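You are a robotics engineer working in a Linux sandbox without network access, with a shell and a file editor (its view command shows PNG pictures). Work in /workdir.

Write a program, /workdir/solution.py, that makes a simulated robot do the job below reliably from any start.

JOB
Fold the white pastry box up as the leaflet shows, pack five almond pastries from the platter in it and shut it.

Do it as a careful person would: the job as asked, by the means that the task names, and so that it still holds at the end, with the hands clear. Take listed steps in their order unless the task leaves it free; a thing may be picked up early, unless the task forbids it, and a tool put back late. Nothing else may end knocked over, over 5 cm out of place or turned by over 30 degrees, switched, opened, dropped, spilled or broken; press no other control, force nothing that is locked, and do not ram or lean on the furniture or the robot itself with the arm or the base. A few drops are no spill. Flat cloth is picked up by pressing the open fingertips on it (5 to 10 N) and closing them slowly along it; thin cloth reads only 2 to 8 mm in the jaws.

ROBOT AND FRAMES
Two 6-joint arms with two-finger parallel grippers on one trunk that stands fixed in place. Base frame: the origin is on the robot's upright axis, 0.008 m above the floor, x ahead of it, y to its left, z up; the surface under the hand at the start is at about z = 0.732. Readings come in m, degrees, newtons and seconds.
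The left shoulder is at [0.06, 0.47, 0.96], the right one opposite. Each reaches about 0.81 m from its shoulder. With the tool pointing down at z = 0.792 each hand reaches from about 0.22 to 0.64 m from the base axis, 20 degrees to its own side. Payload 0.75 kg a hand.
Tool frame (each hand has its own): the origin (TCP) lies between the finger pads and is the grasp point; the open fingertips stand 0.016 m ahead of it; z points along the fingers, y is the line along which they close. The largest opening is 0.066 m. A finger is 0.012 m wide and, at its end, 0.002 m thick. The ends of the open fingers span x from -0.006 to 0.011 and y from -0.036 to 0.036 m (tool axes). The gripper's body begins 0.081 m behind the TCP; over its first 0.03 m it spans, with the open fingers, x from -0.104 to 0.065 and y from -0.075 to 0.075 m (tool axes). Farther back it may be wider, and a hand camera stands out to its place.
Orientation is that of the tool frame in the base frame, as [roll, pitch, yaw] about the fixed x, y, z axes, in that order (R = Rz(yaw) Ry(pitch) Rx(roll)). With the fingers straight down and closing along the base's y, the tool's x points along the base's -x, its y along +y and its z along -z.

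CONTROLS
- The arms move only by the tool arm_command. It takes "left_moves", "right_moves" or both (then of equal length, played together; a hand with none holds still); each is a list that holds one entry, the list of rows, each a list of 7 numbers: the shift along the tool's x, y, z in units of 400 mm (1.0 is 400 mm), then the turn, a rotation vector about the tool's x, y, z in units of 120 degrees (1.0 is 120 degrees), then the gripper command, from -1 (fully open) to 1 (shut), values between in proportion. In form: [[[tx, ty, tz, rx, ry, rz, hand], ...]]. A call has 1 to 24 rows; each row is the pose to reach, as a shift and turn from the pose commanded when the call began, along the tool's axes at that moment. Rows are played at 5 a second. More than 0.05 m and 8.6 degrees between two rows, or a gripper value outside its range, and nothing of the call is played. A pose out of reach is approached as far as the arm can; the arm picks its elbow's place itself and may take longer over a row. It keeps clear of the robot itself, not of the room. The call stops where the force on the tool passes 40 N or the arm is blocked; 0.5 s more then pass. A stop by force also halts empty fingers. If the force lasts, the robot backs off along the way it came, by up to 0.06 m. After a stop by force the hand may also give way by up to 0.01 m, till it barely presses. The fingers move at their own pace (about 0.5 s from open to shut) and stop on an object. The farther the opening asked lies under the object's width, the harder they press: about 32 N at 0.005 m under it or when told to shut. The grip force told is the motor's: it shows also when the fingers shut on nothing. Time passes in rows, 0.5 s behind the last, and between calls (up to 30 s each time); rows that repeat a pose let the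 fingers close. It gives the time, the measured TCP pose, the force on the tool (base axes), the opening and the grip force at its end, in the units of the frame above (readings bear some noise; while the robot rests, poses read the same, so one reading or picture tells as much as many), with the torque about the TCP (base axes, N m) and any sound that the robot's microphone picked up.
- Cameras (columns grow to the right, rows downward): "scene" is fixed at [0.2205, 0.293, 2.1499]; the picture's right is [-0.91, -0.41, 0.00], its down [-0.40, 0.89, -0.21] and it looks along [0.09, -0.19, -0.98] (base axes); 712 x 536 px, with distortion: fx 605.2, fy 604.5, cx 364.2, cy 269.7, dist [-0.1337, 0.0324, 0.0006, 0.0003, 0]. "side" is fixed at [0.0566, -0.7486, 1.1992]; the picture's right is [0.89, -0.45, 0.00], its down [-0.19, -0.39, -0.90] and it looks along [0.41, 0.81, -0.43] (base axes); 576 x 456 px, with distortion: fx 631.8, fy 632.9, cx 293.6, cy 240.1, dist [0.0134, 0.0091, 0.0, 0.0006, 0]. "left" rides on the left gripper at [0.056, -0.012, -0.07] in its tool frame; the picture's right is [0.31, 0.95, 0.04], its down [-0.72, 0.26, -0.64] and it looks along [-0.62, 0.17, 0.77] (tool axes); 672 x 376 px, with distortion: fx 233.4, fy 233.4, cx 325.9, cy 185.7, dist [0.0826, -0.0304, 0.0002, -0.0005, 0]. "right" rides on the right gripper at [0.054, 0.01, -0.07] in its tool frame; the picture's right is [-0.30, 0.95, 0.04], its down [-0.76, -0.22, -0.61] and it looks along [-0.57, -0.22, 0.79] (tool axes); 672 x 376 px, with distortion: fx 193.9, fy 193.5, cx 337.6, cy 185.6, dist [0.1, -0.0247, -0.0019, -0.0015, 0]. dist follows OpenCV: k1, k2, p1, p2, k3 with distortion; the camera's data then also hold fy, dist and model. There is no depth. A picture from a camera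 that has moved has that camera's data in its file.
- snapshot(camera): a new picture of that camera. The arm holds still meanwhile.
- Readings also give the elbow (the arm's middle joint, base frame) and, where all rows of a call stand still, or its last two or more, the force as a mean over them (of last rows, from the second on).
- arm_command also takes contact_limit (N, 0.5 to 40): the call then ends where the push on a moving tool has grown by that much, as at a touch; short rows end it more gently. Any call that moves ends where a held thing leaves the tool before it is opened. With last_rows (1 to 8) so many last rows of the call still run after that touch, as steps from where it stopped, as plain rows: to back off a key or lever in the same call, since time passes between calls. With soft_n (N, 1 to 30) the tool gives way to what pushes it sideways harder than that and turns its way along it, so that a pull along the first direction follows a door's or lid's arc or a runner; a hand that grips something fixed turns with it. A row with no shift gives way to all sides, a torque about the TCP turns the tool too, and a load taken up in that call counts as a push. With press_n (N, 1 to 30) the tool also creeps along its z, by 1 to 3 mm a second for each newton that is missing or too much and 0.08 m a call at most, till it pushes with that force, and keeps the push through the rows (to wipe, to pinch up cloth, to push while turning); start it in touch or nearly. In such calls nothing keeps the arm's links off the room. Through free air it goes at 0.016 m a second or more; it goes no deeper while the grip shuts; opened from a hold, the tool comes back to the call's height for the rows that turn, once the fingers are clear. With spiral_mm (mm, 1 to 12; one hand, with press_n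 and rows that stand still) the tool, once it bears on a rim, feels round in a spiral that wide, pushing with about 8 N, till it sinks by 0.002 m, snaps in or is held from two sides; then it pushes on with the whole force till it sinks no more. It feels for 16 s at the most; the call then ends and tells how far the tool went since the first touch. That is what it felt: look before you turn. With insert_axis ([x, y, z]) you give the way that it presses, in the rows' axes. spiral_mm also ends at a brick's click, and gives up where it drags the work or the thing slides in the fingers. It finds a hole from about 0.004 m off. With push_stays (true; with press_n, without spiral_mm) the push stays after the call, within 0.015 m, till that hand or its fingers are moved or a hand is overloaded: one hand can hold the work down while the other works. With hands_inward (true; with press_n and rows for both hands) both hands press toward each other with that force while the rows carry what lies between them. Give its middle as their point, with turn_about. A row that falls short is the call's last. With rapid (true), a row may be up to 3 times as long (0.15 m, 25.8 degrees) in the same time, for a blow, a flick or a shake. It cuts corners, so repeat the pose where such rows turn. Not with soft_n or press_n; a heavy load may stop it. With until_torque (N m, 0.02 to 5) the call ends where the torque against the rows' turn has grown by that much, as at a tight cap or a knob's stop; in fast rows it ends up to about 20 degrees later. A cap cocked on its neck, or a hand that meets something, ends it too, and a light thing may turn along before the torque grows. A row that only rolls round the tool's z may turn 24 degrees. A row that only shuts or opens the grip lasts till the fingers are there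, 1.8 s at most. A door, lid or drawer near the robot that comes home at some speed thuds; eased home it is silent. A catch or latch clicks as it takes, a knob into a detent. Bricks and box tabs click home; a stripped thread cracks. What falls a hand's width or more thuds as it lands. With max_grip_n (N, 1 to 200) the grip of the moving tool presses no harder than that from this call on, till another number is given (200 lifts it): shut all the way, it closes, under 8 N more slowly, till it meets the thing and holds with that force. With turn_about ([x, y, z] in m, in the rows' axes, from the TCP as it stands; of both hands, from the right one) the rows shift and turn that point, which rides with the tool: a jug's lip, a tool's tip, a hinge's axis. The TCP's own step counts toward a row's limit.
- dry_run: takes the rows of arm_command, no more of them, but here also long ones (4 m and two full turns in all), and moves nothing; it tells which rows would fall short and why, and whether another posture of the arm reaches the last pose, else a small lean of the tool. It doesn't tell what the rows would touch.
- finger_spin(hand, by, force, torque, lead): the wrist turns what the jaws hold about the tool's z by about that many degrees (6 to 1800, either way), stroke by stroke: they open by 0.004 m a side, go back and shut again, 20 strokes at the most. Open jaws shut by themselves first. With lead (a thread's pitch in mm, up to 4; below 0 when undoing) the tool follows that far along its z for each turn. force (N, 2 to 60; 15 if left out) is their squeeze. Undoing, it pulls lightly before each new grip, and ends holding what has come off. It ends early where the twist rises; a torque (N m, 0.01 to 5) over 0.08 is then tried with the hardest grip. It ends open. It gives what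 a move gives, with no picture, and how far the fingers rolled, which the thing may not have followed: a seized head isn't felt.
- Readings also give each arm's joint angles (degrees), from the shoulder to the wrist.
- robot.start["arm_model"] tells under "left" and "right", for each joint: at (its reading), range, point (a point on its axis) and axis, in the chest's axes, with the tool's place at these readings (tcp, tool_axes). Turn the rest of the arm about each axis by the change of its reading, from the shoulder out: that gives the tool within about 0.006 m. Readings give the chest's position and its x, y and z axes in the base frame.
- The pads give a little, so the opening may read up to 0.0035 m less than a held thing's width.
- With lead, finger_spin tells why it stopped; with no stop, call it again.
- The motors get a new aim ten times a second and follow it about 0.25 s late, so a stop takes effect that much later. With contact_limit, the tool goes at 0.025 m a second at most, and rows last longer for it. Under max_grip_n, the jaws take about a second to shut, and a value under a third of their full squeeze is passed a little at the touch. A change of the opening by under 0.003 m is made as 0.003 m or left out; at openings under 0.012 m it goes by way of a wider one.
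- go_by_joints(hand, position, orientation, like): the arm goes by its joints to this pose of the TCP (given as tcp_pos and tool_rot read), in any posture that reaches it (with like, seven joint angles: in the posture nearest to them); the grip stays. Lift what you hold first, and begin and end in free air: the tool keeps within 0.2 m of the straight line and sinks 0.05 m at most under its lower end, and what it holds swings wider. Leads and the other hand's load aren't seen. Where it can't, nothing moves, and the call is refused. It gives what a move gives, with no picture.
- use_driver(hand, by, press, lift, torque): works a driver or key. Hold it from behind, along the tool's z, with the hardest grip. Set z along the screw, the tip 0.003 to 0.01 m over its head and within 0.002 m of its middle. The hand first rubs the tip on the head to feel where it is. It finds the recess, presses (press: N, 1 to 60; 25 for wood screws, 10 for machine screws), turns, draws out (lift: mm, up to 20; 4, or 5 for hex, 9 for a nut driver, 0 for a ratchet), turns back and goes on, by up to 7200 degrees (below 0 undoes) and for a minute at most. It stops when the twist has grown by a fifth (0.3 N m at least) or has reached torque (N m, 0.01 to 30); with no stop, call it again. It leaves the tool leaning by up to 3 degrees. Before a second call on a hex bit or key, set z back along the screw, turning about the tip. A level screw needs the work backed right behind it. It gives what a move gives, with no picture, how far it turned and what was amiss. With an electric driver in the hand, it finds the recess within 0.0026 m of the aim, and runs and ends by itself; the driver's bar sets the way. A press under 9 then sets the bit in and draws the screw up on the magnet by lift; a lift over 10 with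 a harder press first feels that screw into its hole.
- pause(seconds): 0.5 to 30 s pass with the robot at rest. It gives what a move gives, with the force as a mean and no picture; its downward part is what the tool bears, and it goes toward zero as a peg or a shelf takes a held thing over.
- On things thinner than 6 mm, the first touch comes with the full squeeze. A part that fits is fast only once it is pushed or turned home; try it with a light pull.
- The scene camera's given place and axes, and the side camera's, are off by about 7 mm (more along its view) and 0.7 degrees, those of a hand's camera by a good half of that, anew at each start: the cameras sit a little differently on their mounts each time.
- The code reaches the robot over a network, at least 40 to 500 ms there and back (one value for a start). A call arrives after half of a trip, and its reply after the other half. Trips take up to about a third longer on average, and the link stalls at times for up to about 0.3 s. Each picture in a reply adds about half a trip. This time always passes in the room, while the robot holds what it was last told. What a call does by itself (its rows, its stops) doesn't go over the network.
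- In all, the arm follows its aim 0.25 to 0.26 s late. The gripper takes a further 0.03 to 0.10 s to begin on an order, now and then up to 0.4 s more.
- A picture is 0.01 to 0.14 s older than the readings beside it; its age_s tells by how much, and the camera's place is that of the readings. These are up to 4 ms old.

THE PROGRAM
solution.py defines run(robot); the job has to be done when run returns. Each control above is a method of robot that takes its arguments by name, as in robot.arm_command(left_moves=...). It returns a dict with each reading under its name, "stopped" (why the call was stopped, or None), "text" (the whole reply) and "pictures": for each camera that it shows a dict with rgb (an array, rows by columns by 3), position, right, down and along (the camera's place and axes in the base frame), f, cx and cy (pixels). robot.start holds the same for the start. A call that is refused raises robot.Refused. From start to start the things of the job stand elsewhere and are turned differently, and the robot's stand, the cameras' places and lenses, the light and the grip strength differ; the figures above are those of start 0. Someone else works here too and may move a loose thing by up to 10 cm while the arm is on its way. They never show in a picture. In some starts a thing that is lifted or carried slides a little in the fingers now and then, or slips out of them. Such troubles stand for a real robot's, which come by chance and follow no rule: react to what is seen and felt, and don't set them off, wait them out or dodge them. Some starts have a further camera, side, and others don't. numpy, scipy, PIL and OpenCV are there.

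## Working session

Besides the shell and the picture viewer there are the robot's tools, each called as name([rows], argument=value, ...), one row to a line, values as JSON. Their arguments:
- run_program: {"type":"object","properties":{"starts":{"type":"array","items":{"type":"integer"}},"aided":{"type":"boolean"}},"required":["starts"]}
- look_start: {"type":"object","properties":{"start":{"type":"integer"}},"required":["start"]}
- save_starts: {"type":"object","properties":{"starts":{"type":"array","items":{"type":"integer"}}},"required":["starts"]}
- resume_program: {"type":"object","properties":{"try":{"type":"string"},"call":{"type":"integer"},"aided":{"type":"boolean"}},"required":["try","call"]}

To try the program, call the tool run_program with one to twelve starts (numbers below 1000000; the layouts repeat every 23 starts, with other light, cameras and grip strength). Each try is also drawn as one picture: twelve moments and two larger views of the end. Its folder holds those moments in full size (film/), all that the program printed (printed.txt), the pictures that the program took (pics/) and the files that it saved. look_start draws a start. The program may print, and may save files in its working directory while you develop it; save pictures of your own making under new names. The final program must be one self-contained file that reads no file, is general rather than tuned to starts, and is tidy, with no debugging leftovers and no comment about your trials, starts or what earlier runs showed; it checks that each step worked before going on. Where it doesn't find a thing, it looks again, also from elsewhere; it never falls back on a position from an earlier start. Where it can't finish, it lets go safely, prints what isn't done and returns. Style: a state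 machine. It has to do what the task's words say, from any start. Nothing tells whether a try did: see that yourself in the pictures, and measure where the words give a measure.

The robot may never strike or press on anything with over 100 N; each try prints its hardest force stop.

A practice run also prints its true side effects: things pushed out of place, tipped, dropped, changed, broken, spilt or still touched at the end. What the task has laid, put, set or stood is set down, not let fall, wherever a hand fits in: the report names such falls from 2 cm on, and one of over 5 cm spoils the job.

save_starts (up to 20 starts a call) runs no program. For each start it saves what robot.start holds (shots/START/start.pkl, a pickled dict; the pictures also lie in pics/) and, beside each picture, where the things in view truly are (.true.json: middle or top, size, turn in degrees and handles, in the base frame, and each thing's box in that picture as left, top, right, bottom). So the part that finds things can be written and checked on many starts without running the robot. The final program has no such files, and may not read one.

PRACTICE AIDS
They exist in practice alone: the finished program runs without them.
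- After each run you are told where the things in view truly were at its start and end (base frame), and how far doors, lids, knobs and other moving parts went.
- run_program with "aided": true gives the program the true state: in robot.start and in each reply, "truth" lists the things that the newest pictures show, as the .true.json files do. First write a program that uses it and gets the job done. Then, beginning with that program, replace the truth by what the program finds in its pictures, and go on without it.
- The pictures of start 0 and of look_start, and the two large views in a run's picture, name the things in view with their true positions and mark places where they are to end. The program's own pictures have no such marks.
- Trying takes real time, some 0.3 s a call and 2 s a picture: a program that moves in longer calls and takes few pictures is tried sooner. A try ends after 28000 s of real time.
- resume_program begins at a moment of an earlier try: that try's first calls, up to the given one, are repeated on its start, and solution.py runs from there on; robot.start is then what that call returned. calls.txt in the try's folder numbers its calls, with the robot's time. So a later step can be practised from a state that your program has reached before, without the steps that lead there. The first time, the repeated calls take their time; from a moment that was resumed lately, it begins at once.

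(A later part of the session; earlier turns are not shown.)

View /tmp/m.png

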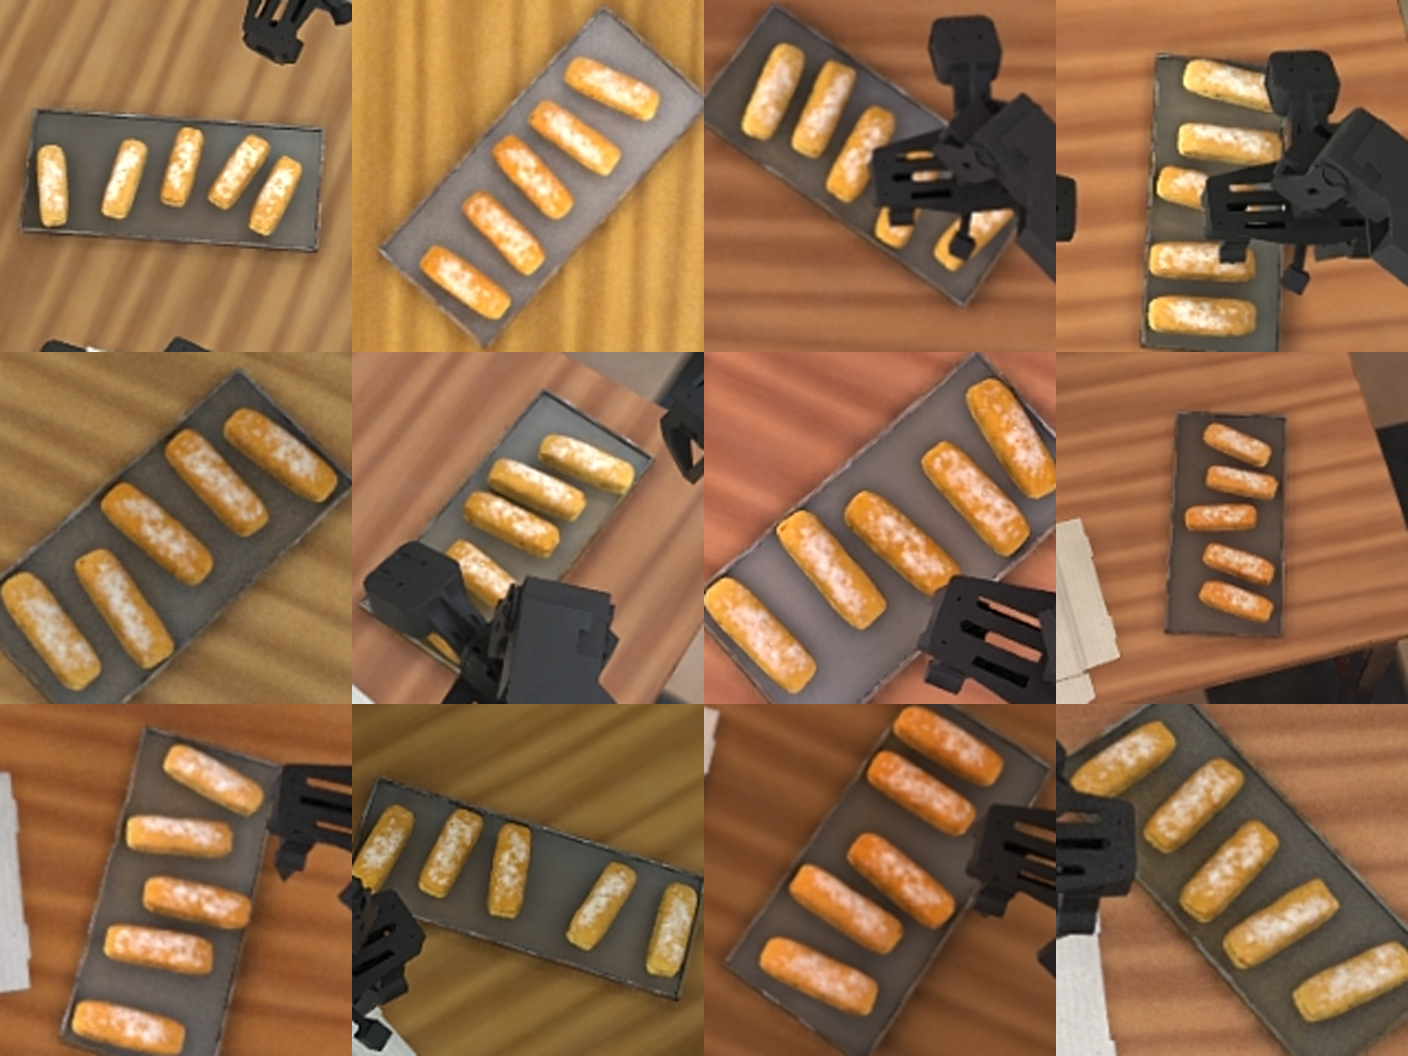

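```bash
cd /workdir && wc src/*.py exp/*.py && cat tools/mx.sh tools/mockall.sh tools/ed.py tools/out.sh
```

```text
   187   1078   9000 src/arm.py
    84    249   1858 src/base.py
   143    776   6251 src/box.py
    58    474   3642 src/dev.py
   570   3731  32734 src/fold.py
   131    572   5296 src/job.py
    74    462   3626 src/kin.py
    77    603   4971 src/pack.py
   232   1463  11429 src/room.py
   153   1086   8341 src/see.py
   140    926   7574 src/track.py
   134    762   6391 src/view.py
   221   1365  12188 src/watch.py
     1      3     21 exp/all.py
    56    531   4622 exp/common.py
    35    241   2214 exp/common2.py
   116   1248   8624 exp/common_old.py
    16     34   1272 exp/e1.py
    15     42    832 exp/e10.py
     8     42    418 exp/e11.py
    19     61   1103 exp/e12.py
    28     92   1752 exp/e2.py
    28     61   1423 exp/e3.py
    13     42    666 exp/e4.py
     5      7    172 exp/e5.py
    16     33    893 exp/e6.py
    24     65   1797 exp/e7.py
    39    116   2103 exp/e8.py
    18     36    810 exp/e9.py
     2    182   1452 exp/model.py
    21     64   1291 exp/s1.py
  2664  16447 144766 total
#!/bin/bash
/workdir/tools/mk.sh src/base.py src/kin.py src/view.py src/arm.py src/box.py src/room.py src/see.py src/track.py src/watch.py src/fold.py src/pack.py src/job.py src/dev.py exp/model.py exp/common.py "$@"
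#!/bin/bash
cd /workdir; echo ${@:-0 1 2 3 4 5 6 7 8 9 10 11} | tr ' ' '\n' | OMP_NUM_THREADS=1 xargs -P2 -I{} sh -c 'python3 tools/mock.py {} > /tmp/mock{}.txt 2>&1'
for i in ${@:-0 1 2 3 4 5 6 7 8 9 10 11}; do echo "== $i $(cat /tmp/mock$i.txt)"; grep -v heard /tmp/mock$i/out.txt | sed -E 's/^ *[0-9]+ (t[0-9]+ >> )?//; s/(near|far) (back|front) ear/\1\2/; s/ gap.*tilt/ t/; s/ B[0-9].*//' | uniq -c | sed -E 's/^ *1 //; s/^ +//' | tr '\n' ';' | sed -E 's/lift_ear [a-z]*;|raise_by_ear [a-z]*;|move_pastry;//g' | sed -E 's/While [a-z ]*:/!/g; s/twist_ear //g; s/turn_up //g; s/fold_aloft [a-z ]*;//g' | sed -E 's/.*farfront;//; s/press_over //g' | cut -c1-700; echo; done
def sub(f,a,b,n=1):
    f='/workdir/'+f; s=open(f).read(); assert a in s,(f,a); open(f,'w').write(s.replace(a,b,n))
def cut(f,a,b,new):
    f='/workdir/'+f; s=open(f).read(); i=s.index(a); j=s.index(b,i) if b else len(s); open(f,'w').write(s[:i]+new+s[j:])
def add(f,new): open('/workdir/'+f,'a').write(new)
#!/bin/bash
cd /workdir; date; n=$(ls runs | tail -1 | cut -d_ -f1); for d in runs/${n}_*; do echo $d; cat $d/out.txt; done
```

```bash
cd /workdir && cat src/base.py src/view.py src/arm.py
```

```text
import collections
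import enum
import itertools
import re

import numpy as np
import cv2
from scipy import ndimage, optimize
from scipy.spatial.transform import Rotation

HANDS = ("left", "right")
TIP = 0.016
OPEN = 0.066
UP = np.array([0.0, 0.0, 1.0])
DOWN = np.diag([-1.0, 1.0, -1.0])


def vec(*a):
    return np.array(a, float)


def unit(v):
    return v / np.linalg.norm(v)


def turn(axis, degrees):
    x, y, z = unit(np.asarray(axis, float))
    K, a = np.array([[0, -z, y], [z, 0, -x], [-y, x, 0]]), np.radians(degrees)[..., None, None]
    return np.eye(3) + np.sin(a) * K + (1 - np.cos(a)) * K @ K


def rotvec(R):
    return Rotation.from_matrix(R).as_rotvec(degrees=True)


def frame(R=np.eye(3), p=(0, 0, 0)):
    T = np.zeros((*R.shape[:-2], 4, 4))
    T[..., :3, :3], T[..., :3, 3], T[..., 3, 3] = R, p, 1
    return T


def inv(T):
    return frame(T[:3, :3].T, -T[:3, :3].T @ T[:3, 3])


def apply(T, P):
    return np.asarray(P, float) @ T[:3, :3].T + T[:3, 3]


def about(point, axis, degrees):
    R = turn(axis, degrees)
    return frame(R, np.asarray(point) - R @ np.asarray(point))


def shift(*p):
    return frame(p=np.ravel(p))


def blend(A, B, t):
    R = A[:3, :3] @ Rotation.from_rotvec(t * rotvec(A[:3, :3].T @ B[:3, :3]), degrees=True).as_matrix()
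    return frame(R, (1 - t) * A[:3, 3] + t * B[:3, 3])


def tool_axes(z, y):
    z = unit(np.asarray(z, float))
    y = unit(y - z * np.dot(y, z))
    return np.column_stack([np.cross(y, z), y, z])


def sin(degrees):
    return np.sin(np.radians(degrees))


def cos(degrees):
    return np.cos(np.radians(degrees))


def motion(x):
    """A turn (rotation vector, degrees) and a shift (mm) as a frame."""
    return frame(Rotation.from_rotvec(x[:3], degrees=True).as_matrix(), np.asarray(x[3:]) / 1000)


def amounts(T):
    return np.r_[rotvec(T[:3, :3]), 1000 * T[:3, 3]]


class View:
    """One picture with its lens; `pose` is the camera's frame in the base frame."""

    def __init__(self, picture):
        self.rgb = cv2.GaussianBlur(np.asarray(picture["rgb"]).astype(np.float32), (0, 0), 0.6)
        axes = np.column_stack([picture["right"], picture["down"], picture["along"]])
        self.pose = frame(Rotation.from_matrix(axes).as_matrix(), picture["position"])
        self.focal = vec(picture["f"], picture.get("fy", picture["f"]))
        self.centre = vec(picture["cx"], picture["cy"])
        self.dist = np.asarray(picture.get("dist", np.zeros(5)), float)
        self.size = vec(self.rgb.shape[1], self.rgb.shape[0])
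        radii = np.arange(0, 3, 0.01)
        self.widest = radii[self.bend(np.outer(radii, (1, 0)))[:, 0].argmax()]
        self.posture = self.palette = self.backdrop = None

    def bend(self, xy):
        k1, k2, p1, p2, k3 = self.dist
        x, y = xy[..., 0], xy[..., 1]
        r = x * x + y * y
        gain = 1 + r * (k1 + r * (k2 + r * k3))
        return np.stack([x * gain + 2 * p1 * x * y + p2 * (r + 2 * x * x),
                         y * gain + p1 * (r + 2 * y * y) + 2 * p2 * x * y], -1)

    def pixels(self, points):
        P = apply(inv(self.pose), points)
        xy = P[..., :2] / np.maximum(P[..., 2:], 1e-4)
        over = np.maximum(np.linalg.norm(xy, axis=-1, keepdims=True) / self.widest, 1)
        return self.bend(xy / over) * over * self.focal + self.centre

    def inside(self, pixels):
        return ((pixels > 2) & (pixels < self.size - 3)).all(-1)

    def colours(self, pixels):
        """The colours at these pixels; black outside the picture."""
        return sample(self.rgb, pixels) * self.inside(pixels)[..., None]


def sample(image, pixels, kind=cv2.INTER_LINEAR):
    flat = np.clip(pixels.reshape(-1, 2), -9, 9999).astype(np.float32)
    count = len(flat)
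    flat = np.resize(flat, (count // 1000 + 1, 1000, 2))
    out = cv2.remap(image, flat, None, kind, borderMode=cv2.BORDER_REPLICATE)
    return out.reshape(-1, *image.shape[2:])[:count].reshape(*pixels.shape[:-1], *image.shape[2:])


def ramp(x, low, high):
    return np.clip((x - low) / (high - low), 0, 1).astype(np.float32)


class Palette:
    """How a camera shows the white card and the wooden table."""

    def __init__(self, colours):
        colours = colours.reshape(-1, 3)
        colours = colours[colours[:, 0] > 0.4 * np.percentile(colours[:, 0], 98)]
        tint = colours[:, 2] / colours[:, 0]
        split = np.percentile(tint, (3, 97)).mean()
        for _ in range(10):
            split = (tint[tint < split].mean() + tint[tint > split].mean()) / 2
        pale = colours[tint > split]
        self.wood = np.median(colours[tint < split], axis=0)
        self.card = np.median(pale[pale[:, 0] >= np.median(pale[:, 0])], axis=0)

    def white(self, rgb):
        """1 on well-lit card, 0 on wood and on black."""
        mix = vec(-self.wood[2] / self.wood[0], 0, 1)
        return (rgb @ mix / (self.card @ mix)).astype(np.float32)

    def tan(self, rgb):
        """1 on wood, more on crust, 0 on anything colourless."""
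        mix = vec(0.5, 0.5, -1) / self.card
        return (rgb @ mix / (self.wood @ mix)).astype(np.float32)

    def bright(self, rgb):
        return rgb[..., 0] / self.card[0]

    def grey(self, rgb):
        """1 on anything colourless, 0 on wood."""
        return self.white(rgb) / np.maximum(self.bright(rgb), 0.05)


class Map:
    """A picture laid out on the xy plane of `pose`, between two corners."""

    def __init__(self, view, pose, low, high, cell=0.002):
        self.pose, self.low, self.cell = pose, vec(*low), cell
        self.eye = apply(inv(pose), view.pose[:3, 3])
        x, y = np.meshgrid(np.arange(low[0], high[0], cell), np.arange(low[1], high[1], cell))
        self.points = apply(pose, np.stack([x, y, 0 * x], -1))
        self.rgb = view.colours(view.pixels(self.points))
        if view.palette:
            self.white, self.bright = view.palette.white(self.rgb), view.palette.bright(self.rgb)
            self.tan, grey = view.palette.tan(self.rgb), ramp(view.palette.grey(self.rgb), 0.3, 0.7)
            self.card = grey * ramp(self.bright, 0.3, 0.5)
            self.wood = (1 - grey) * ramp(self.bright, 0.15, 0.3)
            self.plain = view.backdrop(self) if view.backdrop else np.ones(grey.shape, bool)

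    def cells(self, points):
        """Where the camera sees these points against the plane."""
        P = apply(inv(self.pose), points) - self.eye
        return (self.eye[:2] + P[..., :2] * self.eye[2] / np.maximum(-P[..., 2:], 0.02) - self.low) / self.cell

    def onto(self, pose):
        """Where the lines of sight meet the xy plane of another frame; far off if they don't."""
        eye = apply(inv(pose) @ self.pose, self.eye)
        rays = apply(inv(pose), self.points) - eye
        return eye[:2] + rays[..., :2] / np.maximum(-rays[..., 2:] / eye[2], 1e-3)

    def draw(self, faces):
        """An image of the labels of (label, corners) faces, the later ones on top."""
        image = np.zeros(self.rgb.shape[:2], np.uint8)
        for label, corners in faces:
            cv2.fillPoly(image, [np.round(16 * self.cells(corners)).astype(np.int32)], label, shift=4)
        return image

    def find(self, evidence, weights, size, yaws):
        """The best score and pose of a stencil `weights(x, y)` that reaches `size` from its middle."""
        n = int(size / self.cell)
        x, y = np.meshgrid(*[np.arange(-n, n + 1) * self.cell] * 2)
        options = []
        for yaw in yaws:
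            stencil = weights(x * cos(yaw) + y * sin(yaw), y * cos(yaw) - x * sin(yaw)).astype(np.float32)
            _, best, _, at = cv2.minMaxLoc(cv2.filter2D(evidence, -1, stencil, borderType=cv2.BORDER_REPLICATE))
            options.append((best, frame(self.pose[:3, :3] @ turn(UP, yaw), self.points[at[::-1]])))
        return max(options, key=lambda option: option[0])

    def match(self, evidence, stencil, reach):
        """The best sum of the evidence under a stencil that is shifted by up to `reach`, and that shift."""
        n = int(reach / self.cell)
        sums = cv2.matchTemplate(cv2.copyMakeBorder(evidence, n, n, n, n, cv2.BORDER_CONSTANT), stencil, cv2.TM_CCORR)
        _, best, _, at = cv2.minMaxLoc(sums)
        return best, shift(self.pose[:3, :2] @ (vec(*at) - n) * self.cell)


class Trouble(Exception):
    """A step did not work out."""


class Arm:
    """One arm: its calibration, its last command and its last reading."""

    STIFFNESS = vec(3.0, 4.0, 3.5, 2.0, 2.5, 0.5)
    HAND = vec([3, 3, -8, 8], [3, -3, -8, 8], [1, 9, -34, 14], [1, -9, -34, 14], [0, 13, -66, 21], [0, -13, -66, 21],
               [0, -57, -114, 28], [0, -25, -117, 30], [0, 25, -117, 30], [0, 57, -114, 28], [55, 0, -94, 22],
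               [-86, 0, -128, 33], [-48, 0, -138, 22], [0, 0, -150, 36], [0, 0, -190, 32]) / 1000

    def __init__(self, name, start):
        self.name = name
        self.chain = Chain(start["arm_model"][name], frame(np.array(start["chest axes"]).T, start["chest position"]))
        self.offset, self.grasp = np.zeros(6), np.eye(4)
        self.read(start)
        self.mount = self.told_mount = inv(self.chain.forward(self.q)) @ View(start["pictures"][name]).pose
        self.aim_gap = self.gap
        self.assume(self.q)

    def read(self, reply):
        R = Rotation.from_euler("xyz", reply[self.name + "_tool_rot"], degrees=True).as_matrix()
        angles = np.array(reply[self.name + "_joint angles"])[Chain.USED]
        q = self.chain.inverse(frame(R, reply[self.name + "_tcp_pos"]) @ shift(0, 0, TIP), angles)
        self.q = angles if q is None or np.abs(q - angles).max() > 1.5 else q
        self.gap = reply[self.name + "_finger_gap"]
        self.grip = reply[self.name + "_finger_force"]
        self.force = np.array(reply[self.name + "_ft_force"])

    def assume(self, q):
        """Take q as what the motors are now told."""
        self.told, self.wanted = q.copy(), self.q.copy()
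        self.slack, self.trim = np.full(6, 0.5), np.zeros(6)
        self.aim, self.aim_push = self.tips, np.zeros(3)

    @property
    def pose(self):
        return self.chain.forward(self.q + self.offset)

    @property
    def tips(self):
        """The frame that the steps are planned in: between the fingertips, y closing, z going in."""
        return self.pose @ inv(self.grasp)

    def tcp(self, q):
        """The tool's pose as the robot itself reckons it."""
        return self.chain.forward(q) @ shift(0, 0, -TIP)

    def angles(self, T):
        q = self.chain.inverse(T)
        return None if q is None else q - self.offset

    def margin(self, q):
        """Degrees to the nearest joint limit or to a stretched elbow or wrist; negative out of reach."""
        if q is None:
            return -90.0
        return min((q - self.chain.range[:, 0]).min(), (self.chain.range[:, 1] - q).min(), q[4] - 8, q[2] - 22)

    def balls(self, q, gap):
        """Balls (x, y, z, radius) that fill out the fingers (the first six), the hand and the forearm."""
        links = self.chain.links(np.asarray(q) + self.offset)
        hand = self.HAND + np.outer([1, -1] * 3 + [0] * (len(self.HAND) - 6), (0, gap / 2, 0, 0))
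        parts = ((links[5] @ self.chain.home, hand),
                 (links[2], np.c_[np.linspace(self.chain.points[2], self.chain.points[4], 6), [0.045] * 6]))
        centres = np.concatenate([P[:, :3] @ T[..., :3, :3].swapaxes(-1, -2) + T[..., None, :3, 3] for T, P in parts], -2)
        radii = np.concatenate([P[:, 3:] for _, P in parts])
        return np.concatenate([centres, np.broadcast_to(radii, (*centres.shape[:-1], 1))], -1)

    def lag(self, q):
        """How far friction leaves each joint off its command, going up and going down."""
        shoulder, elbow = self.chain.weight(q)
        return (vec(-0.15, 0.2, 0.25 * elbow - 0.85, -0.3, -0.3, -0.3),
                vec(0.15, 0.25 * shoulder + 0.55, 0.3 * elbow - 0.1, 0.3, 0.3, 0.3))

    def command(self, T, push):
        """Motor angles that bring the tool to T with the given push, allowing for friction."""
        q = self.angles(T @ self.grasp)
        if self.margin(q) < -4 or np.abs(q - self.wanted).max() > 90:
            self.assume(self.told)
            raise Trouble(f"a pose is out of the {self.name} arm's reach")
        self.slack = np.clip(self.slack - (q - self.wanted) / 0.12, 0, 1)
        rising, falling = self.lag(q)
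        self.wanted, self.aim, self.aim_push = q, T, push
        load = self.chain.jacobian(q)[:3].T @ push / self.STIFFNESS
        slack = 0.5 + (self.slack - 0.5) * np.interp(-push[2], (0, 10), (1.0, 0.45))
        q = q - rising - slack * (falling - rising) + load + self.trim
        return np.clip(q, self.chain.range[:, 0] + 0.5, self.chain.range[:, 1] - 0.5)


class Path:
    """Steps (pose, finger gap, push) for one arm, five a second."""

    def __init__(self, arm):
        self.arm, self.steps = arm, []

    @property
    def end(self):
        return self.steps[-1] if self.steps else (self.arm.aim, self.arm.aim_gap, self.arm.aim_push)

    def to(self, T=None, gap=None, push=None, step=0.035, degrees=7.0, rows=1):
        A, gap0, push0 = self.end
        T, gap = A if T is None else T, gap0 if gap is None else gap
        push = push0 if push is None else np.asarray(push, float) * np.ones(3)
        rows = int(np.ceil(max(rows, np.linalg.norm(T[:3, 3] - A[:3, 3]) / step,
                               np.linalg.norm(rotvec(A[:3, :3].T @ T[:3, :3])) / degrees)))
        for t in np.arange(1, rows + 1) / rows:
            self.steps.append((blend(A, T, t), gap0 + t * (gap - gap0), push0 + t * (push - push0)))
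        return self


class Rig:
    """Both arms and the cameras."""

    def __init__(self, robot):
        self.robot = robot
        self.left, self.right = self.arms = [Arm(name, robot.start) for name in HANDS]
        self.heard = ""

    def take(self, reply):
        for arm in self.arms:
            arm.read(reply)
        self.heard += " ".join(line for line in reply["text"].split("\n") if line.startswith("heard"))
        return reply

    def rows(self, arm, goals):
        """Rows that take the arm through these motor angles and finger gaps."""
        home, rows = inv(arm.tcp(arm.told)), []
        for goal in goals:
            D = home @ arm.tcp(goal[:6])
            rows.append([*(D[:3, 3] / 0.4).tolist(), *(rotvec(D[:3, :3]) / 120).tolist(),
                         float(np.clip(1 - 2 * goal[6] / OPEN, -1, 1))])
        arm.told, arm.aim_gap = goals[-1, :6], goals[-1, 6]
        return [rows]

    def filled(self, arms, goals):
        """The goals, with more between those that are over a row apart."""
        out = [np.array([np.r_[arm.told, arm.aim_gap] for arm in arms])]
        for goal in goals:
            steps = [amounts(inv(arm.tcp(a[:6])) @ arm.tcp(b[:6])) for arm, a, b in zip(arms, out[-1], goal)]
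            parts = max(max(np.linalg.norm(step[:3]) / 7.8, np.linalg.norm(step[3:]) / 46) for step in steps)
            out.extend(np.linspace(out[-1], goal, int(parts) + 2)[1:])
        return np.array(out[1:])

    def play(self, *paths, sliding=True, **options):
        """Play the paths together; with `sliding`, what is between the fingers may give way."""
        arms, count = [path.arm for path in paths], max(len(path.steps) for path in paths)
        steps = zip(*(path.steps + [path.end] * (count - len(path.steps)) for path in paths))
        goals = np.array([[np.r_[arm.command(T, push), gap] for arm, (T, gap, push) in zip(arms, step)] for step in steps])
        while len(goals):
            goals, done = self.filled(arms, goals), 24
            moves = {arm.name + "_moves": self.rows(arm, goals[:done, k]) for k, arm in enumerate(arms)}
            try:
                reply = self.take(self.robot.arm_command(**moves, **options))
                amiss = "an arm fell short of its aim" if "out of reach" in reply["text"] else reply["stopped"]
            except self.robot.Refused as refusal:
                amiss = str(refusal)
            if amiss and sliding and "left the tool" in amiss:
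                row = re.search(r"in row (\d+)", amiss)
                done = int(row.group(1)) if row else done
                for arm in arms:
                    arm.told = arm.q
            elif amiss:
                for arm in arms:
                    arm.assume(arm.q)
                raise Trouble(amiss)
            goals = goals[done:]

    def jump(self, arm, q, halvings=2):
        """Go straight to these joint angles, which also makes the command known exactly."""
        told = q - np.where(q > arm.q, *arm.lag(q))
        tcp = arm.tcp(told)
        try:
            reply = self.take(self.robot.go_by_joints(
                hand=arm.name, position=tcp[:3, 3].tolist(), like=np.insert(told, 2, 0).tolist(),
                orientation=Rotation.from_matrix(tcp[:3, :3]).as_euler("xyz", degrees=True).tolist()))
        except self.robot.Refused as refusal:
            if not halvings:
                raise Trouble(str(refusal))
            for part in ((arm.q + q) / 2, q):
                self.jump(arm, part, halvings - 1)
            return
        arm.assume(arm.q if reply["stopped"] else told)
        if reply["stopped"]:
            raise Trouble(str(reply["stopped"]))
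```

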